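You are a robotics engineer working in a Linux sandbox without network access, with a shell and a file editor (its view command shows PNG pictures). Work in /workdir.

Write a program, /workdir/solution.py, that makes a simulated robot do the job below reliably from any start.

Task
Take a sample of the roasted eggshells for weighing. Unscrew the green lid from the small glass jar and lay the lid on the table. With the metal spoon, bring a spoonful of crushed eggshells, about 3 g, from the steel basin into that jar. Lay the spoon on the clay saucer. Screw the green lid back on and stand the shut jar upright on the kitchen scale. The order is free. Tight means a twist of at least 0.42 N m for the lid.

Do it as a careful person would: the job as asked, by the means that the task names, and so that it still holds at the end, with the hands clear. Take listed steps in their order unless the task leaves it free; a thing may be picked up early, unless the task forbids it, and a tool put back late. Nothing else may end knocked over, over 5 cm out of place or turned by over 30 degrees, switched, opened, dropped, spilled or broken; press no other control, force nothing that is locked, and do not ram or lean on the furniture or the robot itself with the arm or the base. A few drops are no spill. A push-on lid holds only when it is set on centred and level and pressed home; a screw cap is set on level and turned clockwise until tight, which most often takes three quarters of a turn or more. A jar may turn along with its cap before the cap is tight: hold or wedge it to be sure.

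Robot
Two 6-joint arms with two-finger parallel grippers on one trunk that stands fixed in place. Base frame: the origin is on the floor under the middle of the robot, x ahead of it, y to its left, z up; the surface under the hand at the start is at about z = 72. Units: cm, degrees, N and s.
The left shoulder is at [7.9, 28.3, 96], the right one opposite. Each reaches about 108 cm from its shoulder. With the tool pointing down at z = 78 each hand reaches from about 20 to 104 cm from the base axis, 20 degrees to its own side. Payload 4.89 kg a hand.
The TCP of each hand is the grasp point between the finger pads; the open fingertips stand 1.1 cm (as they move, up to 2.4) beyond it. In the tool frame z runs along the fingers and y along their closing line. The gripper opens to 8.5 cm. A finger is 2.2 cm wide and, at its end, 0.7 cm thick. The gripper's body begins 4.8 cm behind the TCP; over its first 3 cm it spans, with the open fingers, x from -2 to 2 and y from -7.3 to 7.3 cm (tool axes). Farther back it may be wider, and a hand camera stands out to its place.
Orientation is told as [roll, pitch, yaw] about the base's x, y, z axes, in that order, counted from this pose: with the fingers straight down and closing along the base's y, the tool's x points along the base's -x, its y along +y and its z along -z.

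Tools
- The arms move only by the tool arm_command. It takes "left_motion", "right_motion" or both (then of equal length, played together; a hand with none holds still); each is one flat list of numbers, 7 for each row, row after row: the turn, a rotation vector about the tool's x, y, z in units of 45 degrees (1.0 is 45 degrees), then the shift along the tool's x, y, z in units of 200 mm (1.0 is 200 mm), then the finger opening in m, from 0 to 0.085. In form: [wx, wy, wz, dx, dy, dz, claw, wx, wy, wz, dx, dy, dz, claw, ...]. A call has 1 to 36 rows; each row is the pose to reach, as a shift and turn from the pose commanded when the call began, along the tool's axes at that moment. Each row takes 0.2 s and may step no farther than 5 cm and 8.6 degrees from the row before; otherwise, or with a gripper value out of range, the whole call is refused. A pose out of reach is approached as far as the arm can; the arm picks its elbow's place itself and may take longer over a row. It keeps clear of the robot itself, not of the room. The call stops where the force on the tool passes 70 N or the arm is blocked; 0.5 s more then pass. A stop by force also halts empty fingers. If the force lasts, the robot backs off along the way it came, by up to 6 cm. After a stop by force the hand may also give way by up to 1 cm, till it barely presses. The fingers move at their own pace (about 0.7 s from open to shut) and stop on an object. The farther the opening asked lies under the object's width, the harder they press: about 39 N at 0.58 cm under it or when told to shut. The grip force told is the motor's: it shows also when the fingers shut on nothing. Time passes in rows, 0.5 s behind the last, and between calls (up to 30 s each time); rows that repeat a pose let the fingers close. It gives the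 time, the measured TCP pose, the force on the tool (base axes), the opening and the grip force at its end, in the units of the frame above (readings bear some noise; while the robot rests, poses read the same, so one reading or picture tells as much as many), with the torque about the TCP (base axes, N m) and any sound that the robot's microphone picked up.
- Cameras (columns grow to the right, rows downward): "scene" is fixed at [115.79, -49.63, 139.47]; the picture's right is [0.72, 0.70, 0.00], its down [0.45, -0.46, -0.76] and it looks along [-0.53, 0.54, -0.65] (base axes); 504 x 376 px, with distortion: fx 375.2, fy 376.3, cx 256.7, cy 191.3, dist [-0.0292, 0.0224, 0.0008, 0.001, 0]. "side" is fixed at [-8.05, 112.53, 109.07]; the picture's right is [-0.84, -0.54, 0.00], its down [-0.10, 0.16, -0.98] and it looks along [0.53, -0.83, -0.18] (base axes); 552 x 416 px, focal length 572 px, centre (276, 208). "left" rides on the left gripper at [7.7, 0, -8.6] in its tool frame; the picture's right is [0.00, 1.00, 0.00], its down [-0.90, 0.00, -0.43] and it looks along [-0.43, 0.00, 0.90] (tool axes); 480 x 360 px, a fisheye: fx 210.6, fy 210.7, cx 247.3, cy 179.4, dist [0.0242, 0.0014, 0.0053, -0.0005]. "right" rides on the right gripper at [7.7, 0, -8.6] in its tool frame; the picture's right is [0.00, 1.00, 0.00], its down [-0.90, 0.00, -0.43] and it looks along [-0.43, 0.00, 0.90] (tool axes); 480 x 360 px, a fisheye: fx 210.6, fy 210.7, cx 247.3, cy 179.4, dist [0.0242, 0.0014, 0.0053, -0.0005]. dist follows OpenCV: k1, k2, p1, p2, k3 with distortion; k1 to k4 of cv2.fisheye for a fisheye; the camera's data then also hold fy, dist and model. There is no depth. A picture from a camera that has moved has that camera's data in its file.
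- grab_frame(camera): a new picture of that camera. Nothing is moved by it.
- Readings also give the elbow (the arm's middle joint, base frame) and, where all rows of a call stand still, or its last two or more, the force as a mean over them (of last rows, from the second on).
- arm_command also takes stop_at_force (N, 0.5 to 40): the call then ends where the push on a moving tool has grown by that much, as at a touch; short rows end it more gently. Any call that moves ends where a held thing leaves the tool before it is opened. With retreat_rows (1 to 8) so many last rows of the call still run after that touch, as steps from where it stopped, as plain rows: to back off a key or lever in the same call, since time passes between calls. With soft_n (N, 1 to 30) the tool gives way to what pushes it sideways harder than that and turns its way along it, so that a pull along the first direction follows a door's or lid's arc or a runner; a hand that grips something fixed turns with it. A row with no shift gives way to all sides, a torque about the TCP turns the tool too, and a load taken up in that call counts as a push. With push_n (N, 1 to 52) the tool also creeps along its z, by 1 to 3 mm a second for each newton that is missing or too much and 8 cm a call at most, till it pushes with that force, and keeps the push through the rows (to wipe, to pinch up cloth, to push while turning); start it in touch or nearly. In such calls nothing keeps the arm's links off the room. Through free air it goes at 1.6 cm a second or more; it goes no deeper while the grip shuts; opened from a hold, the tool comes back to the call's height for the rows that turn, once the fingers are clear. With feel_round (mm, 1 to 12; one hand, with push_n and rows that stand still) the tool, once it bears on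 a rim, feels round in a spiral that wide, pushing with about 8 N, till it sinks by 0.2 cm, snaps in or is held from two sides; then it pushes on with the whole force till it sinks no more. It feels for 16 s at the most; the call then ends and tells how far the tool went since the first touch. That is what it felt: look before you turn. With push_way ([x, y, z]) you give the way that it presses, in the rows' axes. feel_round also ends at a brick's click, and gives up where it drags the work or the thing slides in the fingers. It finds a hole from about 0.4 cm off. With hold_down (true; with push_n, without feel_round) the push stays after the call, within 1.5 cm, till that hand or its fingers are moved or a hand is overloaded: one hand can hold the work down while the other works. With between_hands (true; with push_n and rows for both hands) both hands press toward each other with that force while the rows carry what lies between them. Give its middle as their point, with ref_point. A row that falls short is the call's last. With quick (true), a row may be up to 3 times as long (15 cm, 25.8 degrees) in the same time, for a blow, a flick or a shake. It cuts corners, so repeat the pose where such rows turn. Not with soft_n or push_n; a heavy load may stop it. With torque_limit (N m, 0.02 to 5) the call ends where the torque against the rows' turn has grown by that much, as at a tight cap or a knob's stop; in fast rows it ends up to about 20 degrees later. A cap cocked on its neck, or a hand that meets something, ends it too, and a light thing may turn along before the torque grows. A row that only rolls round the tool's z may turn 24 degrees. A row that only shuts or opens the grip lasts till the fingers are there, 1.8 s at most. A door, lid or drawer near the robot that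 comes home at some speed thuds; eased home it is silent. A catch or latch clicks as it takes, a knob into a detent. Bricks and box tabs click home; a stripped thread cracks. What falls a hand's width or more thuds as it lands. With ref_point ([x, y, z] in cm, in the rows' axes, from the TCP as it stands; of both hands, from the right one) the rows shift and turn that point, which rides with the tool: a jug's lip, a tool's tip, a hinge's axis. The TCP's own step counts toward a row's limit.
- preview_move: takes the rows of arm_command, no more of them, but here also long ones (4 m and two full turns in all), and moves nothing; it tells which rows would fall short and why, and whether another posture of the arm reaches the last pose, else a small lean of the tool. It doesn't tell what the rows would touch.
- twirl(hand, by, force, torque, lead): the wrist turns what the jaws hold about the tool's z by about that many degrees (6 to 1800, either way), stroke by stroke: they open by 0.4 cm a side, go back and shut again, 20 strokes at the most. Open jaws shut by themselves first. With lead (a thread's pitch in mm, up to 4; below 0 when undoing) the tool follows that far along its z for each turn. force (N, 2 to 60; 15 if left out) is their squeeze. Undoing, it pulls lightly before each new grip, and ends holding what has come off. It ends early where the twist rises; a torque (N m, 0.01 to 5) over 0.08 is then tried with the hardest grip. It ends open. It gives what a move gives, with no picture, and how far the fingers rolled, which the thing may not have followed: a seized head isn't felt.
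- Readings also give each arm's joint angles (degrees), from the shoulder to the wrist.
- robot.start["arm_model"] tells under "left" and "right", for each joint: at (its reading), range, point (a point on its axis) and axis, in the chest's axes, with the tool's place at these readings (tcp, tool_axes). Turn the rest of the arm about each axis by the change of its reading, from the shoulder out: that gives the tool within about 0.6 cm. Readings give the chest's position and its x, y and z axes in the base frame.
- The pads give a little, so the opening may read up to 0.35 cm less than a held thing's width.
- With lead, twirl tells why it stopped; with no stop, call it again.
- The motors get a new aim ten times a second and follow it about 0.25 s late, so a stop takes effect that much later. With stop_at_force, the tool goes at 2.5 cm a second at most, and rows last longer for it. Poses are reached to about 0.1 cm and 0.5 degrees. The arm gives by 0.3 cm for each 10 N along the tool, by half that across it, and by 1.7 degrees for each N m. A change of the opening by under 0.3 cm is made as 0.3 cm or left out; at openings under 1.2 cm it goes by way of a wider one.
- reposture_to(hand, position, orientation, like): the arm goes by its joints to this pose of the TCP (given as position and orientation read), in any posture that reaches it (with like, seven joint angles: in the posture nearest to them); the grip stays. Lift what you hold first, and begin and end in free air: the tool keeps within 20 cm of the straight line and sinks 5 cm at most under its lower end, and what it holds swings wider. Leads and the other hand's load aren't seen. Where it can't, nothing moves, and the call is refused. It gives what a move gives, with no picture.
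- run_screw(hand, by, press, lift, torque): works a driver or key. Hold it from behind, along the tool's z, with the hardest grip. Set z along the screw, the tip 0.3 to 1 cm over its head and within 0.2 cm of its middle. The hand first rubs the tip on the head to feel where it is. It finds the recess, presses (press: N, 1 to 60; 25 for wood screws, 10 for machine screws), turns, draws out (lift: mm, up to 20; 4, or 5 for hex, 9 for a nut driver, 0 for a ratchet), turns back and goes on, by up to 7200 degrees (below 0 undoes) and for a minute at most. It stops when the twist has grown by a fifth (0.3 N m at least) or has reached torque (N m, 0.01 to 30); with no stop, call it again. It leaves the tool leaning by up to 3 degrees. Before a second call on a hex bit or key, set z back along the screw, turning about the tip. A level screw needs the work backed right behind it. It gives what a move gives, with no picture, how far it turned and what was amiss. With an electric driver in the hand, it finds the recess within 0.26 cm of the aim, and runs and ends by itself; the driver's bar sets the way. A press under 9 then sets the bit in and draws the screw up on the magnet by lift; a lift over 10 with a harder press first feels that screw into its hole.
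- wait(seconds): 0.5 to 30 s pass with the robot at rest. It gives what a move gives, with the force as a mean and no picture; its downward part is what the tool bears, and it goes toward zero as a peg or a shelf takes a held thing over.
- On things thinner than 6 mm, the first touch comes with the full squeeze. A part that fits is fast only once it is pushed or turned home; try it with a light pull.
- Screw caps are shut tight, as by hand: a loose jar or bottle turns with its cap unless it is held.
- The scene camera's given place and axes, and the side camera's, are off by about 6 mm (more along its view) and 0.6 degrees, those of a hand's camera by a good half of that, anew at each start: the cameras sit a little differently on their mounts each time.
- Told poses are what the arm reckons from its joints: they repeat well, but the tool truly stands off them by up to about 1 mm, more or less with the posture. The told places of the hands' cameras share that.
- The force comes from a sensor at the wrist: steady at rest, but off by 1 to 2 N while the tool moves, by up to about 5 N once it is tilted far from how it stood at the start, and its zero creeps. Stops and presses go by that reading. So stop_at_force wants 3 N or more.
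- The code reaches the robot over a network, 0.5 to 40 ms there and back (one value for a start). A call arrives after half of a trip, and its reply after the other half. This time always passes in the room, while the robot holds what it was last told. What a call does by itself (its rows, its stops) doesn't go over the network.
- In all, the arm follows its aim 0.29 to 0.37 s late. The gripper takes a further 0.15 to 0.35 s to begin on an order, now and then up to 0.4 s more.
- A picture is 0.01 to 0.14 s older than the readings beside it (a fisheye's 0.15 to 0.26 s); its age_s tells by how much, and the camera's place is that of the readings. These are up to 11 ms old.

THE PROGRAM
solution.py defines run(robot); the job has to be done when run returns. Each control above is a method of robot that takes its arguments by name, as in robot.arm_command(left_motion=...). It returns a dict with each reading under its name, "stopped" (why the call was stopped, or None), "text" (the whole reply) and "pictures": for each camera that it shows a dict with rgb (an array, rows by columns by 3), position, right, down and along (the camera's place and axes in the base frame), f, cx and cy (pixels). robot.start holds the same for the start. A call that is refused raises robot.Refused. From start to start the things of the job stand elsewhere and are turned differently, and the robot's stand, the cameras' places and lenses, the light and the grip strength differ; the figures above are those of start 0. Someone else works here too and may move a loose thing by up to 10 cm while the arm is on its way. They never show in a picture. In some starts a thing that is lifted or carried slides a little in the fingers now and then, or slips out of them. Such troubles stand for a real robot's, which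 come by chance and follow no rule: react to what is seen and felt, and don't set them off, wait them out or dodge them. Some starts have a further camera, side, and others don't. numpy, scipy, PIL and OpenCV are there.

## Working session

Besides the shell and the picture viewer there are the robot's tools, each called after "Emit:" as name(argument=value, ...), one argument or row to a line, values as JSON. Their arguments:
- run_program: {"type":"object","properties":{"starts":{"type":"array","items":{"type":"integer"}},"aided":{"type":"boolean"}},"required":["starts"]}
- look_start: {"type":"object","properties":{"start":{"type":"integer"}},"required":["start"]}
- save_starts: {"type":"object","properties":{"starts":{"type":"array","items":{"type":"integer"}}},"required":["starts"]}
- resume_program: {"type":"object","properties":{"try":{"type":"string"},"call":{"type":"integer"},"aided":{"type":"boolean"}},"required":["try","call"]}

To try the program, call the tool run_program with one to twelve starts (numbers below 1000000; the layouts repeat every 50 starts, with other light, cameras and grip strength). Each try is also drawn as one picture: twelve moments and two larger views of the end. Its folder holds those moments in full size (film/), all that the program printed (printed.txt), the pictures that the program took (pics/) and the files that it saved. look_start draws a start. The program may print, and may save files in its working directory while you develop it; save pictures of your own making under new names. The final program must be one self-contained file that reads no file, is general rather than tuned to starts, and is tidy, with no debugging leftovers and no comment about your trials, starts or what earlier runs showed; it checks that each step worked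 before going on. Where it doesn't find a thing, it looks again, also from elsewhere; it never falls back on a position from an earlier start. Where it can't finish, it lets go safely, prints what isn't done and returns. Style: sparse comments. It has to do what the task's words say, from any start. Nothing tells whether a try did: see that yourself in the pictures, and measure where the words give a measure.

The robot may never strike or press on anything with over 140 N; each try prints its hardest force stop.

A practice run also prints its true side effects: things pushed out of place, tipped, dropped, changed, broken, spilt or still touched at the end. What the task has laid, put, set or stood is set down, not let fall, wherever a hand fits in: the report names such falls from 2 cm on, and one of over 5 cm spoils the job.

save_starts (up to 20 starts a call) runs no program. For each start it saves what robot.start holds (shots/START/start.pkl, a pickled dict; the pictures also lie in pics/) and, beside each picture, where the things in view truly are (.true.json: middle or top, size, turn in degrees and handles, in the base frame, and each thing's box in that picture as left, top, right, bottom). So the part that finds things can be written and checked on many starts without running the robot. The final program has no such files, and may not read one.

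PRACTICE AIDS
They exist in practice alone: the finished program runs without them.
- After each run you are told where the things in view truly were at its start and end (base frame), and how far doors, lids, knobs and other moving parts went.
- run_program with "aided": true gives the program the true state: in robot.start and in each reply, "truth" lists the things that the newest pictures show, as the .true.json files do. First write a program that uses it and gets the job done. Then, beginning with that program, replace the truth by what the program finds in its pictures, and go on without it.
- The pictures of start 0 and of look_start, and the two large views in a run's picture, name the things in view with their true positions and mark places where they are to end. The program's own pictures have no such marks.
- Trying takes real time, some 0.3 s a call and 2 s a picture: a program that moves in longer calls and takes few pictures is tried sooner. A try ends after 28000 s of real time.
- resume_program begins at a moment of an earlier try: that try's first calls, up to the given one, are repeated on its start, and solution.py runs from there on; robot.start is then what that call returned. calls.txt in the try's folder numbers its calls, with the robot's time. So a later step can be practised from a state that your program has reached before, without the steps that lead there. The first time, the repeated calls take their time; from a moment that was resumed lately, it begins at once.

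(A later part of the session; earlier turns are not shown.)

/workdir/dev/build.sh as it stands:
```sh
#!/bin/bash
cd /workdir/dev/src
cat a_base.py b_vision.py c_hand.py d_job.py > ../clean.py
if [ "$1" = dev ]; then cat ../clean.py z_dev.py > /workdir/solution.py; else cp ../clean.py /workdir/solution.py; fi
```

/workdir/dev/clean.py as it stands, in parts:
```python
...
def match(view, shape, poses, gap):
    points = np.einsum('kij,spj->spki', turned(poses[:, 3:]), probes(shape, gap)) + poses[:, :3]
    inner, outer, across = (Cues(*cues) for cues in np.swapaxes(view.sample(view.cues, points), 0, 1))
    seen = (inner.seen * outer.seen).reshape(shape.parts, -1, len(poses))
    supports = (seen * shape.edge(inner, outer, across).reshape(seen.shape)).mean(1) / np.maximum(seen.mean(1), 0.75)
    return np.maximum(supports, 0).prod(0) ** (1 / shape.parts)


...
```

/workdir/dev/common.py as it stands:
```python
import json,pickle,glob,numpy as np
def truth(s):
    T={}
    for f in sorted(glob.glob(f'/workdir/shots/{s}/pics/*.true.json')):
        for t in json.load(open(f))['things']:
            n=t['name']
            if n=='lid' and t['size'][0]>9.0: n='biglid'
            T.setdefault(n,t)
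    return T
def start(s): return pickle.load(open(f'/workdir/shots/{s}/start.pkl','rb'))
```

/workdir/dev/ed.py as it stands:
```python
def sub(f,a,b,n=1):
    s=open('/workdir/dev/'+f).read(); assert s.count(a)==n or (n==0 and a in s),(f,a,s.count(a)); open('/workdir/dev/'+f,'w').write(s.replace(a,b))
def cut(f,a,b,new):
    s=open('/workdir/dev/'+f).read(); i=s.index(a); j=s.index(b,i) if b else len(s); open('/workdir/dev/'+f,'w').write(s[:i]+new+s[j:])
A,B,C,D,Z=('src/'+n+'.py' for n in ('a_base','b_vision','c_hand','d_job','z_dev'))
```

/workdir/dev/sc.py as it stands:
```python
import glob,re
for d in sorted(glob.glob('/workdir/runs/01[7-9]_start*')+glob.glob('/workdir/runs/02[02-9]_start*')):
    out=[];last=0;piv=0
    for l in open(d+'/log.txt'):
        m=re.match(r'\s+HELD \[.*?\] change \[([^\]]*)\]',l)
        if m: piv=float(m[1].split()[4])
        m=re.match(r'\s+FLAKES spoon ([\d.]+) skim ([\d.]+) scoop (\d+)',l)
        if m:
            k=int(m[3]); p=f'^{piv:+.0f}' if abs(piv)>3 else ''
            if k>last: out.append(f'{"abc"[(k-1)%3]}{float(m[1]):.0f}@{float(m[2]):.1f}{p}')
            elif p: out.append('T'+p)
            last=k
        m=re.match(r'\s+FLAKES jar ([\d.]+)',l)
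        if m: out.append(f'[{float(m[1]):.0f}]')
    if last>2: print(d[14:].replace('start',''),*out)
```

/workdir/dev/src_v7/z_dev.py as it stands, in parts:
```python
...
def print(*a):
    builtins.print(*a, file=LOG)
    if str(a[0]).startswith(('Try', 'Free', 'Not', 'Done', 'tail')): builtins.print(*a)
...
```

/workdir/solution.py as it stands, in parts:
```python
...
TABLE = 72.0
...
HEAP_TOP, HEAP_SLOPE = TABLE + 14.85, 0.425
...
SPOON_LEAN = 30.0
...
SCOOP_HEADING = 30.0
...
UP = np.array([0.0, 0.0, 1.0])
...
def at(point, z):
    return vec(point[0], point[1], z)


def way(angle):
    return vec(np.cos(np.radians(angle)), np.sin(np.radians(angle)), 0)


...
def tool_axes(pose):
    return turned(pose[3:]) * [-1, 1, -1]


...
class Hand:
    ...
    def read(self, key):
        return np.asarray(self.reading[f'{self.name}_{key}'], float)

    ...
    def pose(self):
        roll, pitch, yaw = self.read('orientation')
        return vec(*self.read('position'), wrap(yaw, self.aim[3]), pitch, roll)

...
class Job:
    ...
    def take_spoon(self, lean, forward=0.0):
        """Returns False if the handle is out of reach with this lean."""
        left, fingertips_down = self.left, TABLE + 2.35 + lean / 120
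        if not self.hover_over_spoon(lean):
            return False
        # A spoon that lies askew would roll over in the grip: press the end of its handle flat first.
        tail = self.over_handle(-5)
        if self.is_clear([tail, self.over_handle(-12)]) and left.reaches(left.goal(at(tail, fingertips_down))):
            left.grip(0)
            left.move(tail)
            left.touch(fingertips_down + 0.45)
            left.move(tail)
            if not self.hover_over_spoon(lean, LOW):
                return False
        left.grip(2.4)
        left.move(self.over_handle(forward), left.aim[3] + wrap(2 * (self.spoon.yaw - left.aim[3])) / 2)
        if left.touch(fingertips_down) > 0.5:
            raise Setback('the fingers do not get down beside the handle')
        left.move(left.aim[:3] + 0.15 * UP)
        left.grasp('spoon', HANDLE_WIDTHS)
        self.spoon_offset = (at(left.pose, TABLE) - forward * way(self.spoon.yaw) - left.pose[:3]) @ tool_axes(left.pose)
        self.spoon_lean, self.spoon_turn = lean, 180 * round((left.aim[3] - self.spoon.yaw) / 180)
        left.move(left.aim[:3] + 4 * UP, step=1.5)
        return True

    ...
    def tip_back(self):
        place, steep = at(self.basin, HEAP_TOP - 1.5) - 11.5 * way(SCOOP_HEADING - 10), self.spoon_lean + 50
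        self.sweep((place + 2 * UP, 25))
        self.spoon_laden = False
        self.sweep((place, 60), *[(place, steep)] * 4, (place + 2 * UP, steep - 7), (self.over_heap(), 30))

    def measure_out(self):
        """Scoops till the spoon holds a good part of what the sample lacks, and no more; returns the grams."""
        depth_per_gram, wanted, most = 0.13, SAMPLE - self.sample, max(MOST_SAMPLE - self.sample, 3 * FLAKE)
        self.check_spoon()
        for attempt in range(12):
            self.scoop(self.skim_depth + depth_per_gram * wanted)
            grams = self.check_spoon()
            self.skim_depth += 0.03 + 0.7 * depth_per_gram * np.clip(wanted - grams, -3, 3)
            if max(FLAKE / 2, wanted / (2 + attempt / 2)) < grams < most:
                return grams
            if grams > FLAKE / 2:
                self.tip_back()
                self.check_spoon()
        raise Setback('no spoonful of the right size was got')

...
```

```bash
cd /workdir/dev; ./lg 026_start159 246 266 | cut -c1-330; ./lg 026_start268 372 388 | cut -c1-330
```

```text
246 sweep t 329.6 l [69.85 18.82 100.62] [-0.1 6.4 -150.1] F [0.5 0.7 0.1] Tz -0.01 w 0.85 39.6
247 sweep t 331.4 l [67.81 17.59 92.12] [0.1 48.4 -150.2] F [1.3 0.7 0.1] Tz 0.06 w 0.85 39.5
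 HELD [ 67.44 17.35 89.51 30.42 -10.48 0. ] change [-0.68 -0.47 -0.01 0.72 1.42 0. ] score 0.44 mid [69.84 18.76 90.95] None
 FLAKES spoon 0.00 skim 1.50 scoop 2
250 sweep t 334.8 l [72.7 13.69 93.66] [-0.2 3.0 -149.9] F [-0.2 0.4 -0.4] Tz -0.01 w 0.76 40.2
251 sweep t 340.0 l [69.0 18.35 89.59] [-0.5 62.8 -150.4] F [-0.2 1.2 -0.7] Tz -0.07 w 0.76 39.7
252 sweep t 341.0 l [68.47 18.03 92.14] [0.3 49.7 -149.5] F [0.7 1.0 0.0] Tz -0.04 w 0.76 40.1
 HELD [67.99 17.82 89.55 29.73 -1. 0. ] change [-0.15 0.03 0.03 -0.67 10.97 0. ] score 0.31 mid [70.58 19.3 90.5 ] None
Trying to spoon the sample into the jar: the spoon has turned in the fingers.
256 free_hands t 344.4 l [68.48 18.02 97.18] [0.3 49.7 -149.6] F [1.0 1.8 -0.5] Tz -0.08 w 0.76 39.5
257 sweep t 345.5 l [68.16 17.72 94.69] [0.1 48.8 -150.2] F [0.1 1.7 0.2] Tz -0.11 w 0.76 39.8
258 sweep t 346.9 l [65.6 16.56 93.56] [-0.1 23.7 -150.2] F [0.5 0.5 -0.3] Tz 0.02 w 0.76 39.8
259 sweep t 349.8 l [76.53 22.93 96.89] [0.2 -46.6 -150.2] F [-0.4 -0.6 -1.8] Tz -0.1 w 0.76 39.5 !! ['left hand out of reach approached as far as the arm can: row 11 (row 11: joint 3 at its end (1 is at the shoulder); short by 0.8 cm and 3.0 degrees)']
Freeing the hands: the left arm stopped: it fell short.
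261 carry_spoon t 355.7 l [54.74 36.01 76.66] [0.0 48.5 -104.9] F [0.8 0.0 0.9] Tz 0.13 w 0.76 40.2
262 lay_spoon t 357.9 l [54.76 36.01 75.16] [0.0 48.7 -104.9] F [1.0 -0.2 1.9] Tz 0.15 w 0.76 40.3 !! [TOUCH]
263 lay_spoon t 358.9 l [54.76 36.0 75.16] [0.1 48.7 -104.8] F [1.2 0.1 1.9] Tz 0.17 w 0.76 39.8 !! [TOUCH]
264 lay_spoon t 360.3 l [54.76 36.0 75.15] [0.0 48.7 -104.8] F [1.1 0.1 1.5] Tz 0.14 w 2.39 0.0
265 lay_spoon t 361.5 l [54.76 36.0 79.19] [0.1 48.7 -104.8] F [1.5 1.0 1.2] Tz 0.16 w 2.39 0.1
266 lay_spoon t 363.4 l [54.75 36.04 88.09] [0.1 48.8 -105.0] F [1.3 0.4 1.3] Tz 0.15 w 8.51 0.1
372 carry_jar t 529.5 r [58.24 12.2 83.21] [-0.1 -0.1 0.2] F [0.3 -1.1 0.4] Tz 0.0 w 8.52 0.1
373 carry_jar t 531.3 r [58.23 12.16 83.23] [0.0 -0.1 0.2] F [-0.2 -1.3 0.7] Tz -0.01 w 7.04 36.9
374 carry_jar t 538.5 r [73.12 -31.18 85.98] [-0.1 -0.1 0.2] F [0.2 -0.8 -1.8] Tz -0.02 w 7.04 36.2
375 carry_jar t 540.3 r [73.06 -31.19 85.02] [-0.1 -0.1 0.2] F [-0.1 -0.6 -1.7] Tz -0.01 w 7.04 36.7 !! [TOUCH]
376 carry_jar t 541.5 r [73.06 -31.19 85.03] [-0.1 -0.1 0.2] F [-0.4 -0.6 0.7] Tz 0.0 w 8.52 0.1
377 hover_over_lid t 542.5 r [73.04 -31.21 89.37] [-0.1 -0.1 0.2] F [-0.5 -0.8 0.3] Tz -0.01 w 8.52 0.1
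 FIND lid [ 72.93 -31.03 84.9 ] yaw 0.0 score 0.49 z 85.16 
381 search t 545.4 r [64.14 -27.96 100.0] [-0.1 11.9 0.2] F [-0.3 -1.2 0.2] Tz -0.05 w 8.52 0.1
 FIND kitchen scale [ 71.48 -31.4 72. ] yaw 2.2 score 0.54 z 72.00 
384 right_hand_aside t 550.1 r [48.22 -68.05 101.99] [0.1 0.2 0.2] F [-0.1 -0.7 0.5] Tz -0.02 w 8.52 0.1
386 hover_over_spoon t 552.1 l [48.55 44.48 88.08] [0.0 29.5 -103.8] F [-0.8 -0.6 1.1] Tz 0.01 w 8.52 0.1
Trying to lay the spoon on the saucer: the left arm stopped: it fell short.
388 free_hands t 553.9 l [48.55 44.48 88.07] [0.0 29.5 -103.8] F [-0.7 -0.5 1.3] Tz 0.0 w 8.52 0.1
```

```bash
cd /workdir/dev; cat > fs.py <<'EOF'
import glob,re,sys,numpy as np,os
rows=[]
for f in sorted(glob.glob('/workdir/runs/0[12]*_start*/log.txt')):
    for l in open(f):
        m=re.match(r'(\d+) (\S*) t [\d.]+ [lr] \[([^\]]*)\] \[([^\]]*)\] F \[([^\]]*)\] Tz (\S+) w (\S+)',l)
        if m: rows.append((f[14:-8],int(m[1]),m[2],eval(m[3]),np.array(eval(m[5])),float(m[6]),float(m[7]),'changed by' in l))
x=[(r[3][2],r[4][2]) for r in rows if r[2].endswith('lay_lid') and r[7]]
print(len(x),' '.join(f'{a:.2f}/{b:.0f}' for a,b in x))
for r in rows:
    if np.linalg.norm(r[4])>16 and r[0]>='017': print(r)
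EOF
python fs.py; grep '^386' ../runs/026_start268/log.txt | cut -c1-500; ./lg 026_start268 352 358 | cut -c1-200
```

```text
168 73.67/1 73.64/1 73.64/0 73.59/0 73.62/1 73.78/1 73.79/1 73.65/1 73.64/1 73.61/0 73.86/-1 73.89/-0 73.77/0 73.87/-1 73.85/-0 73.66/0 73.70/0 73.84/0 73.82/1 73.78/1 73.64/0 73.79/1 73.66/-0 73.88/0 73.81/1 73.64/1 73.79/0 73.82/0 73.65/0 73.80/0 73.85/-0 73.58/1 73.79/0 73.85/1 73.64/1 73.85/1 73.87/1 73.64/1 73.78/1 73.84/1 73.88/0 73.79/1 73.86/1 73.69/1 73.81/1 73.87/1 73.80/1 73.76/1 73.61/1 73.76/1 73.83/2 73.66/2 73.83/1 73.65/2 73.60/1 73.86/0 73.62/1 73.84/0 73.82/1 73.79/1 73.63/1 73.85/0 73.84/-1 73.82/-0 73.83/0 73.86/0 73.73/0 73.81/0 73.80/1 73.80/1 73.84/1 73.85/1 73.66/1 73.85/0 73.87/2 73.84/2 73.78/1 73.78/2 73.56/1 73.63/1 73.63/1 73.60/1 73.64/2 73.71/0 73.66/2 73.64/-0 73.63/1 73.59/1 73.95/3 73.97/3 73.64/0 73.66/-0 73.62/0 73.64/1 73.60/1 73.69/1 73.65/1 73.72/0 73.65/-0 75.88/28 73.65/0 73.66/1 73.61/1 73.60/0 73.61/1 73.64/1 73.57/1 73.59/-1 73.65/-0 73.65/1 73.63/1 73.69/1 73.63/1 73.60/0 73.65/0 73.64/1 73.61/0 73.64/0 73.63/1 73.65/1 73.61/0 73.60/2 73.67/1 73.67/1 73.65/1 73.61/1 73.62/0 73.64/0 73.63/2 73.64/1 73.67/2 73.63/1 73.63/0 73.68/2 73.64/1 73.66/1 73.63/1 73.65/1 73.65/0 73.68/1 73.68/2 73.60/1 73.62/0 73.60/1 73.64/1 73.61/0 73.61/1 73.69/0 73.62/2 73.64/1 73.70/1 73.64/2 73.65/1 73.64/0 73.61/1 73.65/0 73.65/0 73.58/0 73.63/47 73.64/1 73.62/6 73.60/1 73.65/1 73.62/0 73.64/0 73.63/2 73.64/1 73.62/1
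('017_start35', 143, 'open_jar', (63.38, 17.43, 84.07), array([19.6, 23.9,  2.2]), -0.69, 7.08, False)
('026_start164', 127, 'open_jar>lay_lid', (35.87, 29.96, 73.63), array([-11.5,   1.4,  47.4]), -0.6, 7.08, True)
386 take_spoon>hover_over_spoon t 552.1 l [48.55, 44.48, 88.08] [0.0, 29.5, -103.8] F [-0.8, -0.6, 1.1] Tz 0.01 w 8.52 0.1
353 search t 511.4 r [64.08 -28.03 99.98] [0.0 12.0 0.4] F [-0.2 -0.7 0.4] Tz -0.03 w 8.52 0.0
 FIND kitchen scale [ 71.15 -31.32 72. ] yaw 2.1 score 0.59 z 72.00 
356 hover_over_lid t 516.0 r [58.15 11.98 87.58] [-0.1 -0.1 0.1] F [0.0 -0.7 0.3] Tz 0.0 w 8.52 0.0
 FIND lid [57.78 12.28 83.1 ] yaw 0.0 score 0.54 z 82.52 
```

```bash
cd /workdir/dev; cat > e26.py <<'EOF'
from ed import *
sub(D, '''        place, steep = at(self.basin, HEAP_TOP - 1.5) - 11.5 * way(SCOOP_HEADING - 10), self.spoon_lean + 50
''', '''        place = at(self.basin, HEAP_TOP - 1.5) - 11.5 * way(SCOOP_HEADING - 10)
        steep = min(self.spoon_lean, SPOON_LEAN) + 50
''')
sub(D, 'self.skim_depth += 0.03 + 0.7', 'self.skim_depth += 0.06 + 0.7')
sub(D, '''        self.spoon_offset = (at(left.pose, TABLE) - forward * way(self.spoon.yaw) - left.pose[:3]) @ tool_axes(left.pose)
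''', '''        self.spoon_offset = ((TABLE - left.pose[2]) * UP - forward * way(self.spoon.yaw)) @ tool_axes(left.pose)
''')
EOF
python e26.py; ./build.sh; python - <<'EOF'
import ast,re,collections
s=open('/workdir/solution.py').read(); t=ast.parse(s)
words=collections.Counter(re.findall(r'[A-Za-z_]\w*',s))
defs=[n.name for n in ast.walk(t) if isinstance(n,(ast.FunctionDef,ast.ClassDef))]+[n.id for n in ast.walk(t) if isinstance(n,ast.Name) and isinstance(n.ctx,ast.Store)]+[n.attr for n in ast.walk(t) if isinstance(n,ast.Attribute) and isinstance(n.ctx,ast.Store)]
print('once:',[d for d in set(defs) if words[d]<2])
for f in ast.walk(t):
    if isinstance(f,ast.FunctionDef):
        st={n.id for n in ast.walk(f) if isinstance(n,ast.Name) and isinstance(n.ctx,ast.Store)}|{a.arg for a in f.args.args}
        ld={n.id for n in ast.walk(f) if isinstance(n,ast.Name) and isinstance(n.ctx,ast.Load)}
        if st-ld-{'_','self'}: print(f.name,st-ld-{'_'})
print([(i+1,len(l)) for i,l in enumerate(s.split('\n')) if len(l)>120], len(s.split('\n')))
EOF
sed -i "s#glob.glob('/workdir/runs/02\[02-9\]_start\*')#glob.glob('/workdir/runs/02[26]_start*')#" sc.py; python sc.py | grep '^02'
```

```text
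once: []
steel_edge {'across'}
dark_edge {'across'}
green_edge {'across'}
clay_edge {'across'}
[] 1106
022_125 a7@1.1^+4 [5] [5] b2@1.2 [6] c3@1.2 [8]
022_134 a10@1.1 b4@1.1 [4] c2@1.2 [5] a0@1.3 b6@1.4 c6@1.4 a0@1.3 b0@1.4 c0@1.6 a3@1.7 [8]
022_165 a6@1.1 [6] T^+4 b0@1.2 c3@1.3 [8]
022_74 a11@1.1 b5@1.0 [6] c3@1.2 [8]
022_76 a5@1.1 [6] b4@1.2 c3@1.2 a0@1.2 b0@1.3 c0@1.4 a0@1.5 b3@1.6 [6] c0@1.6 a0@1.7 b2@1.8 [8]
022_78 a9@1.1 b4@1.1 [4] c8@1.3 a0@1.2^+6 [4] b0@1.3 c1@1.3 T^+6 a3@1.5 [8]
022_81 a6@1.1 [5] b4@1.2 c2@1.2 [7]
022_87 a10@1.1 b6@1.1 [5] c5@1.2 a0@1.1 b3@1.3 [7]
026_159 a4@1.1 T^+4 b2@1.3^+3 [2] c0@1.5 a4@1.5^+3 [4] b0@1.6 c0@1.7^+5 a0@1.9 b2@2.0 [4] c3@2.1 [7]
026_164 a5@1.1 [6] T^+5 b6@1.2 c0@1.1 a0@1.2 b2@1.4 [6] c4@1.4 a0@1.4 [6] b0@1.4^+3 c0@1.4^+5 a2@1.5 [7]
026_175 a6@1.1 [6] b5@1.2^+4 c2@1.1 [8]
026_207 T^+3 a4@1.1 [4] b0@1.3^+5 c3@1.4 [7]
026_215 a9@1.1 b6@1.1 [5] c4@1.2 a0@1.2 b2@1.3 [6] c0@1.3 a0@1.4 b1@1.5 [7]
026_268 a5@1.1 [4] T^+10 b2@1.2 c1@1.3 a0@1.4 b2@1.6 [6] [6] c8@1.7 a3@1.5^+5 [7]
026_80 T^+11 a2@1.1 T^+4 b3@1.3 [1] c10@1.5 a7@1.5 [6]
026_89 a10@1.1 b7@1.1 [6] c9@1.1 a0@0.9 b0@1.0 c3@1.1 a0@1.0 b0@1.1 c0@1.2 a0@1.3 b0@1.4 c0@1.4 a0@1.5 b0@1.6 [7]
```

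```bash
cd /workdir/dev; ./build.sh dev; python mock.py 'range(2)' 0 2>&1 | tail -3; ./build.sh; rm -rf src_v8; cp -r src src_v8; cmp clean.py ../solution.py && tail -4 ../solution.py
```

```text
0 t 668 calls 530 pics 86 ['Done.']
1 t 484 calls 416 pics 63 ['Done.']


def run(robot):
    Job(robot).run()
```

Emit:
run_program(
  starts=[40,41,42,43,44,45,46,47,48,49],
)

```text
start 40: the program ran to its end; ended at 573 s after 403 calls; force stops 0; side effects: none; picture: runs/027_start40/film.png
truly, at the start (base frame, cm): sample jar middle [49.8, -7.8, 77.4], turned -153.0 degrees; spoon middle [38.9, 17.1, 72.9], turned -37.0 degrees; steel basin middle [80.0, 30.0, 77.3], turned -90.0 degrees; plant saucer middle [47.9, -39.2, 73.4], turned -45.0 degrees; kitchen scale pan top [73.3, -26.4, 73.8], turned -88.0 degrees; funnel middle [92.1, 33.7, 84.3], turned -115.0 degrees; blue canister cap middle [80.8, 7.6, 90.7], turned -87.0 degrees; kitchen scale tare button middle [63.1, -32.3, 73.9], slid to -0.0 (shut 0.0, open 0.2); hand scoop middle [71.5, -43.5, 74.1], turned -4.0 degrees; kitchen scale middle [71.5, -26.5, 72.9], turned -88.0 degrees; measuring jug middle [70.0, -60.0, 79.2], turned -110.0 degrees; big vinegar bottle middle [83.1, 59.3, 91.3], turned -46.0 degrees; plastic canister middle [81.2, 0.0, 81.9], turned -87.0 degrees; lid middle [49.8, -7.8, 82.4], turned -153.0 degrees; lid middle [96.5, -30.0, 88.4], turned -105.0 degrees; small batch jar middle [96.5, -30.0, 80.4], turned -105.0 degrees
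truly, at the end (base frame, cm): sample jar middle [73.2, -26.9, 79.2], turned -154.0 degrees; spoon middle [44.9, -38.0, 74.6], turned -18.0 degrees; steel basin middle [80.0, 30.0, 77.3], turned -90.0 degrees; plant saucer middle [47.9, -39.2, 73.4], turned -45.0 degrees; kitchen scale pan top [73.3, -26.4, 73.8], turned -88.0 degrees; kitchen scale tare button middle [63.1, -32.3, 73.9], slid to -0.0 (shut 0.0, open 0.2); lid middle [73.2, -26.9, 84.2], turned -14.0 degrees; measuring jug middle [70.0, -60.0, 79.2], turned -110.0 degrees; hand scoop middle [71.5, -43.5, 74.1], turned -4.0 degrees; kitchen scale middle [71.5, -26.5, 72.9], turned -88.0 degrees
truly, parts that move: kitchen scale tare button slides from 0 (shut) to 2 (open) mm: -0 at the start, -0 to -0 on the way, -0 at the end
Done.

start 41: the program ran to its end; ended at 655 s after 444 calls; force stops 0; side effects: none; picture: runs/027_start41/film.png
truly, at the start (base frame, cm): sample jar middle [42.0, 11.5, 77.4], turned -69.0 degrees; spoon middle [38.7, 38.7, 72.9], turned -81.0 degrees; steel basin middle [85.0, 25.0, 77.3], turned -90.0 degrees; plant saucer middle [49.1, -20.8, 73.4], turned -161.0 degrees; kitchen scale pan top [78.3, -31.5, 73.8], turned -88.0 degrees; kitchen scale tare button middle [68.1, -37.3, 73.9], slid to -0.0 (shut 0.0, open 0.2); kitchen scale middle [76.5, -31.5, 72.9], turned -88.0 degrees; plastic canister middle [86.2, -5.0, 81.9], turned -87.0 degrees; lid middle [42.0, 11.5, 82.4], turned -69.0 degrees; blue canister cap middle [85.8, 2.6, 90.7], turned -87.0 degrees; big vinegar bottle middle [88.1, 54.3, 91.3], turned -46.0 degrees; white bottle cap middle [88.1, 54.3, 109.9], turned -46.0 degrees; hand scoop middle [76.5,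 -48.5, 74.1], turned -4.0 degrees; funnel middle [97.1, 28.6, 84.3], turned -115.0 degrees; lid middle [101.5, -35.0, 88.4], turned -105.0 degrees
truly, at the end (base frame, cm): sample jar middle [77.9, -31.3, 79.2], turned -71.0 degrees; spoon middle [45.7, -20.2, 74.6], turned -10.0 degrees; steel basin middle [85.0, 25.0, 77.3], turned -90.0 degrees; plant saucer middle [49.1, -20.8, 73.4], turned -161.0 degrees; kitchen scale pan top [78.3, -31.5, 73.8], turned -88.0 degrees; kitchen scale tare button middle [68.1, -37.3, 73.9], slid to -0.0 (shut 0.0, open 0.2); lid middle [77.9, -31.3, 84.2], turned 71.0 degrees; measuring jug middle [75.0, -65.0, 79.2], turned -110.0 degrees; kitchen scale middle [76.5, -31.5, 72.9], turned -88.0 degrees; hand scoop middle [76.5, -48.5, 74.1], turned -4.0 degrees; plastic canister middle [86.2, -5.0, 81.9], turned -87.0 degrees
truly, parts that move: kitchen scale tare button slides from 0 (shut) to 2 (open) mm: -0 at the start, -0 to -0 on the way, -0 at the end
Trying to spoon the sample into the jar: the spoon has turned in the fingers.
Done.

start 42: the program ran to its end; ended at 544 s after 378 calls; force stops 0; side effects: none; picture: runs/027_start42/film.png
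truly, at the start (base frame, cm): sample jar middle [48.4, 1.2, 77.4], turned -60.0 degrees; spoon middle [44.6, 39.6, 72.9], turned 171.0 degrees; steel basin middle [85.0, 25.0, 77.3], turned -90.0 degrees; plant saucer middle [50.0, -40.7, 73.4], turned 73.0 degrees; kitchen scale pan top [78.3, -31.5, 73.8], turned -88.0 degrees; lid middle [48.4, 1.2, 82.4], turned -60.0 degrees; blue canister cap middle [85.8, 2.6, 90.7], turned -87.0 degrees; kitchen scale tare button middle [68.1, -37.3, 73.9], slid to -0.0 (shut 0.0, open 0.2); kitchen scale middle [76.5, -31.5, 72.9], turned -88.0 degrees; plastic canister middle [86.2, -5.0, 81.9], turned -87.0 degrees
truly, at the end (base frame, cm): sample jar middle [78.2, -31.4, 79.2], turned -60.0 degrees; spoon middle [46.5, -39.8, 74.6], turned -17.0 degrees; steel basin middle [85.0, 25.0, 77.3], turned -90.0 degrees; plant saucer middle [50.0, -40.7, 73.4], turned 73.0 degrees; kitchen scale pan top [78.3, -31.5, 73.8], turned -88.0 degrees; kitchen scale tare button middle [68.1, -37.3, 73.9], slid to -0.0 (shut 0.0, open 0.2); lid middle [78.2, -31.4, 84.2], turned 83.0 degrees; measuring jug middle [75.0, -65.0, 79.2], turned -110.0 degrees; hand scoop middle [76.5, -48.5, 74.1], turned -4.0 degrees; kitchen scale middle [76.5, -31.5, 72.9], turned -88.0 degrees
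truly, parts that move: kitchen scale tare button slides from 0 (shut) to 2 (open) mm: -0 at the start, -0 to -0 on the way, -0 at the end
Done.

start 43: the program ran to its end; ended at 662 s after 454 calls; force stops 0; side effects: none; picture: runs/027_start43/film.png
truly, at the start (base frame, cm): sample jar middle [51.6, 7.2, 77.4], turned -101.0 degrees; spoon middle [42.4, 46.1, 72.9], turned -86.0 degrees; steel basin middle [85.0, 30.0, 77.3], turned -90.0 degrees; plant saucer middle [43.7, -39.4, 73.4], turned -154.0 degrees; kitchen scale pan top [78.3, -26.5, 73.8], turned -88.0 degrees; lid middle [51.6, 7.2, 82.4], turned -101.0 degrees; kitchen scale tare button middle [68.1, -32.3, 73.9], slid to -0.0 (shut 0.0, open 0.2); kitchen scale middle [76.5, -26.5, 72.9], turned -88.0 degrees; plastic canister middle [86.2, 0.0, 81.9], turned -87.0 degrees; blue canister cap middle [85.8, 7.6, 90.7], turned -87.0 degrees; big vinegar bottle middle [88.1, 59.3, 91.3], turned -46.0 degrees; white bottle cap middle [88.1, 59.3, 109.9], turned -46.0 degrees; funnel middle [97.1, 33.6, 84.3], turned -115.0 degrees; hand scoop middle [76.5, -43.5, 74.1], turned -4.0 degrees
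truly, at the end (base frame, cm): sample jar middle [78.7, -26.3, 79.2], turned -103.0 degrees; spoon middle [40.6, -37.4, 74.6], turned -34.0 degrees; steel basin middle [85.0, 30.0, 77.3], turned -90.0 degrees; plant saucer middle [43.7, -39.4, 73.4], turned -154.0 degrees; kitchen scale pan top [78.3, -26.5, 73.8], turned -88.0 degrees; kitchen scale tare button middle [68.1, -32.3, 73.9], slid to -0.0 (shut 0.0, open 0.2); measuring jug middle [75.0, -60.0, 79.2], turned -110.0 degrees; lid middle [78.7, -26.3, 84.2], turned 100.0 degrees; hand scoop middle [76.5, -43.5, 74.1], turned -4.0 degrees; kitchen scale middle [76.5, -26.5, 72.9], turned -88.0 degrees
truly, parts that move: kitchen scale tare button slides from 0 (shut) to 2 (open) mm: -0 at the start, -0 to -0 on the way, -0 at the end
Trying to screw the lid on: the lid has not taken its thread.
Trying to screw the lid on: the left arm stopped: stopped in row 7 (left hand): the held thing left the tool; the commanded pose is now the measured one.
Trying to lay the spoon on the saucer: the left arm stopped: stopped in row 19 (left hand): the held thing left the tool; the commanded pose is now the measured one.
Done.

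start 44: the program ran to its end; ended at 476 s after 342 calls; force stops 0; side effects: none; picture: runs/027_start44/film.png
truly, at the start (base frame, cm): sample jar middle [62.9, 6.0, 77.4], turned 132.0 degrees; spoon middle [47.4, 56.7, 72.9], turned 103.0 degrees; steel basin middle [80.0, 35.0, 77.3], turned -90.0 degrees; plant saucer middle [37.9, -19.8, 73.4], turned 22.0 degrees; kitchen scale pan top [73.3, -21.5, 73.8], turned -88.0 degrees; kitchen scale tare button middle [63.1, -27.3, 73.9], slid to -0.0 (shut 0.0, open 0.2); kitchen scale middle [71.5, -21.5, 72.9], turned -88.0 degrees; lid middle [62.9, 6.0, 82.4], turned 132.0 degrees; plastic canister middle [81.2, 5.0, 81.9], turned -87.0 degrees; hand scoop middle [71.5, -38.5, 74.1], turned -4.0 degrees; blue canister cap middle [80.8, 12.6, 90.7], turned -87.0 degrees; lid middle [96.5, -25.0, 88.4], turned -105.0 degrees; small batch jar middle [96.5, -25.0, 80.4], turned -105.0 degrees; funnel middle [92.1, 38.6, 84.3], turned -115.0 degrees; white bottle cap middle [83.1, 64.3, 109.9], turned -46.0 degrees; big vinegar bottle middle [83.1, 64.3, 91.3], turned -46.0 degrees
truly, at the end (base frame, cm): sample jar middle [72.7, -21.3, 79.2], turned 132.0 degrees; spoon middle [34.8, -19.2, 74.6], turned -18.0 degrees; steel basin middle [80.0, 35.0, 77.3], turned -90.0 degrees; plant saucer middle [37.9, -19.8, 73.4], turned 22.0 degrees; kitchen scale pan top [73.3, -21.5, 73.8], turned -88.0 degrees; measuring jug middle [70.0, -55.0, 79.2], turned -110.0 degrees; kitchen scale tare button middle [63.1, -27.3, 73.9], slid to -0.0 (shut 0.0, open 0.2); lid middle [72.7, -21.3, 84.2], turned -89.0 degrees; kitchen scale middle [71.5, -21.5, 72.9], turned -88.0 degrees
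truly, parts that move: kitchen scale tare button slides from 0 (shut) to 2 (open) mm: -0 at the start, -0 to -0 on the way, -0 at the end
Done.

start 45: the program ran to its end; ended at 472 s after 333 calls; force stops 0; side effects: none; picture: runs/027_start45/film.png
truly, at the start (base frame, cm): sample jar middle [39.5, 4.2, 77.4], turned -36.0 degrees; spoon middle [37.1, 37.8, 72.9], turned 157.0 degrees; steel basin middle [75.0, 35.0, 77.3], turned -90.0 degrees; plant saucer middle [36.3, -29.2, 73.4], turned -29.0 degrees; kitchen scale pan top [68.3, -21.5, 73.8], turned -88.0 degrees; funnel middle [87.1, 38.6, 84.3], turned -115.0 degrees; blue canister cap middle [75.8, 12.6, 90.7], turned -87.0 degrees; plastic canister middle [76.2, 5.0, 81.9], turned -87.0 degrees; kitchen scale middle [66.5, -21.5, 72.9], turned -88.0 degrees; lid middle [91.5, -25.0, 88.4], turned -105.0 degrees; white bottle cap middle [78.1, 64.3, 109.9], turned -46.0 degrees; kitchen scale tare button middle [58.1, -27.3, 73.9], slid to -0.0 (shut 0.0, open 0.2); big vinegar bottle middle [78.1, 64.3, 91.3], turned -46.0 degrees; small batch jar middle [91.5, -25.0, 80.4], turned -105.0 degrees; hand scoop middle [66.5, -38.5, 74.1], turned -4.0 degrees; lid middle [39.5, 4.2, 82.4], turned -36.0 degrees
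truly, at the end (base frame, cm): sample jar middle [68.4, -21.9, 79.2], turned -39.0 degrees; spoon middle [34.0, -27.1, 74.6], turned -36.0 degrees; steel basin middle [75.0, 35.0, 77.3], turned -90.0 degrees; plant saucer middle [36.3, -29.2, 73.4], turned -29.0 degrees; kitchen scale pan top [68.3, -21.5, 73.8], turned -88.0 degrees; kitchen scale tare button middle [58.1, -27.3, 73.9], slid to -0.0 (shut 0.0, open 0.2); measuring jug middle [65.0, -55.0, 79.2], turned -110.0 degrees; lid middle [68.4, -21.9, 84.2], turned 103.0 degrees; kitchen scale middle [66.5, -21.5, 72.9], turned -88.0 degrees; hand scoop middle [66.5, -38.5, 74.1], turned -4.0 degrees
truly, parts that move: kitchen scale tare button slides from 0 (shut) to 2 (open) mm: -0 at the start, -0 to -0 on the way, -0 at the end
Done.

start 46: the program ran to its end; ended at 507 s after 364 calls; force stops 0; side effects: none; picture: runs/027_start46/film.png
truly, at the start (base frame, cm): sample jar middle [69.0, 4.2, 77.4], turned 170.0 degrees; spoon middle [55.4, 31.7, 72.9], turned 5.0 degrees; steel basin middle [85.0, 30.0, 77.3], turned -90.0 degrees; plant saucer middle [46.9, -2.3, 73.4], turned -58.0 degrees; kitchen scale pan top [78.3, -26.5, 73.8], turned -88.0 degrees; lid middle [69.0, 4.2, 82.4], turned 170.0 degrees; kitchen scale tare button middle [68.1, -32.3, 73.9], slid to -0.0 (shut 0.0, open 0.2); kitchen scale middle [76.5, -26.5, 72.9], turned -88.0 degrees; blue canister cap middle [85.8, 7.6, 90.7], turned -87.0 degrees; plastic canister middle [86.2, 0.0, 81.9], turned -87.0 degrees; hand scoop middle [76.5, -43.5, 74.1], turned -4.0 degrees; funnel middle [97.1, 33.6, 84.3], turned -115.0 degrees
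truly, at the end (base frame, cm): sample jar middle [78.6, -26.3, 79.2], turned 170.0 degrees; spoon middle [43.8, -2.3, 74.6], turned -2.0 degrees; steel basin middle [85.0, 30.0, 77.3], turned -90.0 degrees; plant saucer middle [46.9, -2.3, 73.4], turned -58.0 degrees; kitchen scale pan top [78.3, -26.5, 73.8], turned -88.0 degrees; measuring jug middle [75.0, -60.0, 79.2], turned -110.0 degrees; lid middle [78.6, -26.3, 84.2], turned -51.0 degrees; blue canister cap middle [85.8, 7.6, 90.7], turned -87.0 degrees; kitchen scale tare button middle [68.1, -32.3, 73.9], slid to -0.0 (shut 0.0, open 0.2); plastic canister middle [86.2, 0.0, 81.9], turned -87.0 degrees
truly, parts that move: kitchen scale tare button slides from 0 (shut) to 2 (open) mm: -0 at the start, -0 to -0 on the way, -0 at the end
Done.

start 47: the program ran to its end; ended at 572 s after 404 calls; force stops 0; side effects: none; picture: runs/027_start47/film.png
truly, at the start (base frame, cm): sample jar middle [42.2, 5.4, 77.4], turned -25.0 degrees; spoon middle [38.2, 38.0, 72.9], turned 74.0 degrees; steel basin middle [80.0, 30.0, 77.3], turned -90.0 degrees; plant saucer middle [40.6, -23.7, 73.4], turned -35.0 degrees; kitchen scale pan top [73.3, -26.5, 73.8], turned -88.0 degrees; lid middle [42.2, 5.4, 82.4], turned -25.0 degrees; kitchen scale tare button middle [63.1, -32.3, 73.9], slid to -0.0 (shut 0.0, open 0.2); kitchen scale middle [71.5, -26.5, 72.9], turned -88.0 degrees; plastic canister middle [81.2, 0.0, 81.9], turned -87.0 degrees; blue canister cap middle [80.8, 7.6, 90.7], turned -87.0 degrees; hand scoop middle [71.5, -43.5, 74.1], turned -4.0 degrees; white bottle cap middle [83.1, 59.3, 109.9], turned -46.0 degrees; funnel middle [92.1, 33.6, 84.3], turned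 -115.0 degrees; big vinegar bottle middle [83.1, 59.3, 91.3], turned -46.0 degrees
truly, at the end (base frame, cm): sample jar middle [73.2, -26.5, 79.2], turned -23.0 degrees; spoon middle [37.5, -22.6, 74.6], turned -17.0 degrees; steel basin middle [80.0, 30.0, 77.3], turned -90.0 degrees; plant saucer middle [40.6, -23.7, 73.4], turned -35.0 degrees; kitchen scale pan top [73.3, -26.5, 73.8], turned -88.0 degrees; measuring jug middle [70.0, -60.0, 79.2], turned -110.0 degrees; kitchen scale tare button middle [63.1, -32.3, 73.9], slid to -0.0 (shut 0.0, open 0.2); lid middle [73.2, -26.5, 84.2], turned 118.0 degrees; kitchen scale middle [71.5, -26.5, 72.9], turned -88.0 degrees; hand scoop middle [71.5, -43.5, 74.1], turned -4.0 degrees
truly, parts that move: kitchen scale tare button slides from 0 (shut) to 2 (open) mm: -0 at the start, -0 to -0 on the way, -0 at the end
Trying to spoon the sample into the jar: the spoon has turned in the fingers.
Trying to screw the lid on: the left arm stopped: stopped in row 6 (left hand): the held thing left the tool; the commanded pose is now the measured one.
Done.

start 48: the program ran to its end; ended at 586 s after 402 calls; force stops 0; side effects: none; picture: runs/027_start48/film.png
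truly, at the start (base frame, cm): sample jar middle [45.0, -1.0, 77.4], turned -157.0 degrees; spoon middle [56.7, 21.5, 72.9], turned -103.0 degrees; steel basin middle [85.0, 30.0, 77.3], turned -90.0 degrees; plant saucer middle [53.5, -25.0, 73.4], turned 71.0 degrees; kitchen scale pan top [78.3, -26.5, 73.8], turned -88.0 degrees; lid middle [45.0, -1.0, 82.4], turned -157.0 degrees; kitchen scale tare button middle [68.1, -32.3, 73.9], slid to -0.0 (shut 0.0, open 0.2); kitchen scale middle [76.5, -26.5, 72.9], turned -88.0 degrees; funnel middle [97.1, 33.6, 84.3], turned -115.0 degrees; blue canister cap middle [85.8, 7.6, 90.7], turned -87.0 degrees; big vinegar bottle middle [88.1, 59.3, 91.3], turned -46.0 degrees; plastic canister middle [86.2, 0.0, 81.9], turned -87.0 degrees; hand scoop middle [76.5, -43.5, 74.1], turned -4.0 degrees
truly, at the end (base frame, cm): sample jar middle [78.2, -26.4, 79.2], turned -157.0 degrees; spoon middle [50.2, -24.6, 74.6], turned -9.0 degrees; steel basin middle [85.0, 30.0, 77.3], turned -90.0 degrees; plant saucer middle [53.5, -25.0, 73.4], turned 71.0 degrees; kitchen scale pan top [78.3, -26.5, 73.8], turned -88.0 degrees; kitchen scale tare button middle [68.1, -32.3, 73.9], slid to -0.0 (shut 0.0, open 0.2); lid middle [78.2, -26.4, 84.2], turned -15.0 degrees; kitchen scale middle [76.5, -26.5, 72.9], turned -88.0 degrees; measuring jug middle [75.0, -60.0, 79.2], turned -110.0 degrees; hand scoop middle [76.5, -43.5, 74.1], turned -4.0 degrees
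truly, parts that move: kitchen scale tare button slides from 0 (shut) to 2 (open) mm: -0 at the start, -0 to -0 on the way, -0 at the end
Done.

start 49: the program ran to its end; ended at 624 s after 480 calls; force stops 0; side effects: none; picture: runs/027_start49/film.png
truly, at the start (base frame, cm): sample jar middle [48.6, 28.6, 77.4], turned 147.0 degrees; spoon middle [39.4, 50.8, 72.9], turned -18.0 degrees; steel basin middle [80.0, 35.0, 77.3], turned -90.0 degrees; plant saucer middle [44.0, 5.5, 73.4], turned 143.0 degrees; kitchen scale pan top [73.3, -21.4, 73.8], turned -88.0 degrees; blue canister cap middle [80.8, 12.6, 90.7], turned -87.0 degrees; plastic canister middle [81.2, 5.0, 81.9], turned -87.0 degrees; lid middle [48.6, 28.6, 82.4], turned 147.0 degrees; kitchen scale middle [71.5, -21.5, 72.9], turned -88.0 degrees; kitchen scale tare button middle [63.1, -27.3, 73.9], slid to -0.0 (shut 0.0, open 0.2); big vinegar bottle middle [83.1, 64.3, 91.3], turned -46.0 degrees
truly, at the end (base frame, cm): sample jar middle [58.6, 21.6, 77.4], turned 146.0 degrees; spoon middle [60.1, 48.6, 72.9], turned 82.0 degrees; steel basin middle [80.0, 35.0, 77.3], turned -90.0 degrees; plant saucer middle [44.0, 5.5, 73.4], turned 143.0 degrees; kitchen scale pan top [73.3, -21.4, 73.8], turned -88.0 degrees; lid middle [58.6, 21.6, 82.4], turned -78.0 degrees; big vinegar bottle middle [83.1, 64.3, 91.3], turned -46.0 degrees; measuring jug middle [70.0, -55.0, 79.2], turned -110.0 degrees; funnel middle [91.8, 38.6, 84.0], turned -109.0 degrees; blue canister cap middle [80.8, 12.6, 90.7], turned -87.0 degrees
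truly, parts that move: kitchen scale tare button slides from 0 (shut) to 2 (open) mm: -0 at the start, -0 to -0 on the way, -0 at the end
h as was asked; the commanded pose now lies on the row's line, as far along as the tool got.
Trying to spoon the sample into the jar: the left arm stopped: stopped in row 2 (left hand): the force on the tool changed by as much as was asked; the commanded pose now lies on the row's line, as far along as the tool got.
Trying to spoon the sample into the jar: the left arm stopped: stopped in row 2 (left hand): the force on the tool changed by as much as was asked; the commanded pose now lies on the row's line, as far along as the tool got.
Trying to spoon the sample into the jar: the left arm stopped: stopped in row 2 (left hand): the force on the tool changed by as much as was asked; the commanded pose now lies on the row's line, as far along as the tool got.
Trying to make room beside the basin: the left arm stopped: stopped in row 2 (left hand): the force on the tool changed by as much as was asked; the commanded pose now lies on the row's line, as far along as the tool got.
Trying to make room beside the basin: the left arm stopped: stopped in row 2 (left hand): the force on the tool changed by as much as was asked; the commanded pose now lies on the row's line, as far along as the tool got.
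Trying to make room beside the basin: the left arm stopped: stopped in row 2 (left hand): the force on the tool changed by as much as was asked; the commanded pose now lies on the row's line, as far along as the tool got.
Trying to make room beside the basin: the left arm stopped: stopped in row 2 (left hand): the force on the tool changed by as much as was asked; the commanded pose now lies on the row's line, as far along as the tool got.
Trying to make room beside the basin: the left arm stopped: stopped in row 2 (left hand): the force on the tool changed by as much as was asked; the commanded pose now lies on the row's line, as far along as the tool got.
Trying to make room beside the basin: the left arm stopped: stopped in row 2 (left hand): the force on the tool changed by as much as was asked; the commanded pose now lies on the row's line, as far along as the tool got.
Trying to make room beside the basin: the left arm stopped: stopped in row 2 (left hand): the force on the tool changed by as much as was asked; the commanded pose now lies on the row's line, as far along as the tool got.
Not done: make room beside the basin; steady the jar; take the lid off; spoon the sample into the jar; screw the lid on; stand the jar on the scale; lay the spoon on the saucer.
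```

```bash
cd /workdir/dev; cat mont.py; ls ../runs/027_start49/pics | grep png | tr '\n' ' '; cut -c1-90 ../runs/027_start49/printed.txt | uniq -c
python - <<'EOF'
import glob,cv2,numpy as np
ims=[]
for s in range(40,49):
    f=sorted(glob.glob(f'/workdir/runs/027_start{s}/pics/*right.png'))[-1]
    im=cv2.resize(cv2.imread(f)[90:290,150:340],None,fx=1.3,fy=1.3,interpolation=cv2.INTER_CUBIC)[::-1,::-1].copy()
    cv2.putText(im,str(s),(3,18),0,.6,(0,255,255),2); ims.append(im)
ims.append(ims[0]*0)
cv2.imwrite('m2.png',np.vstack([np.hstack(ims[:5]),np.hstack(ims[5:])]))
EOF
```

```text
import sys,pickle,cv2,numpy as np
# mont.py out scale cols files...
out,sc,cols=sys.argv[1],float(sys.argv[2]),int(sys.argv[3])
ims=[]
import os
for f in sys.argv[4:]:
    if not os.path.exists(f.split('@')[0]):
        if ims: ims.append(ims[0]*0)
        continue
    crop=None
    if '@' in f: f,c=f.split('@'); crop=[int(x) for x in c.split(',')]
    im=pickle.load(open(f,'rb'))['rgb'][:,:,::-1].copy() if f.endswith('.pkl') else cv2.imread(f)
    if crop: im=im[crop[1]:crop[3],crop[0]:crop[2]]
    if not ims: W,H=int(im.shape[1]*sc),int(im.shape[0]*sc)
    im=cv2.resize(im,(W,H),interpolation=cv2.INTER_CUBIC if sc>=1 else cv2.INTER_AREA)
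    cv2.putText(im,f.split('/')[-1][:-4],(5,15),0,0.5,(0,255,255),1)
    ims.append(im)
while len(ims)%cols: ims.append(ims[0]*0)
cv2.imwrite(out,np.vstack([np.hstack(ims[i:i+cols]) for i in range(0,len(ims),cols)]))
000_left.png 000_right.png 000_scene.png 000_side.png 004_right.png 009_right.png 015_left.png 019_left.png 023_left.png 026_left.png 030_left.png 033_left.png 037_left.png 041_left.png 047_left.png 053_left.png 066_left.png 085_left.png 096_left.png 102_left.png 106_left.png 114_left.png 179_left.png 184_left.png 189_left.png 200_left.png 204_left.png 215_left.png 226_left.png 237_left.png 247_left.png 258_left.png 268_left.png 291_left.png 330_left.png 340_right.png 344_right.png 349_left.png 353_left.png 358_left.png 361_left.png 365_left.png 369_left.png 373_left.png 385_left.png 389_left.png 393_left.png 398_left.png 409_left.png 413_left.png 417_left.png 422_left.png 433_left.png 437_left.png 441_left.png 446_left.png 457_left.png 461_left.png 465_left.png 470_left.png 481_left.png 485_left.png 489_left.png 493_left.png 505_left.png 509_left.png 513_left.png 517_left.png       7 Trying to spoon the sample into the jar: the left arm stopped: stopped in row 2 (left hand
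      7 Trying to make room beside the basin: the left arm stopped: stopped in row 2 (left hand): 
      1 Not done: make room beside the basin; steady the jar; take the lid off; spoon the sample i
```

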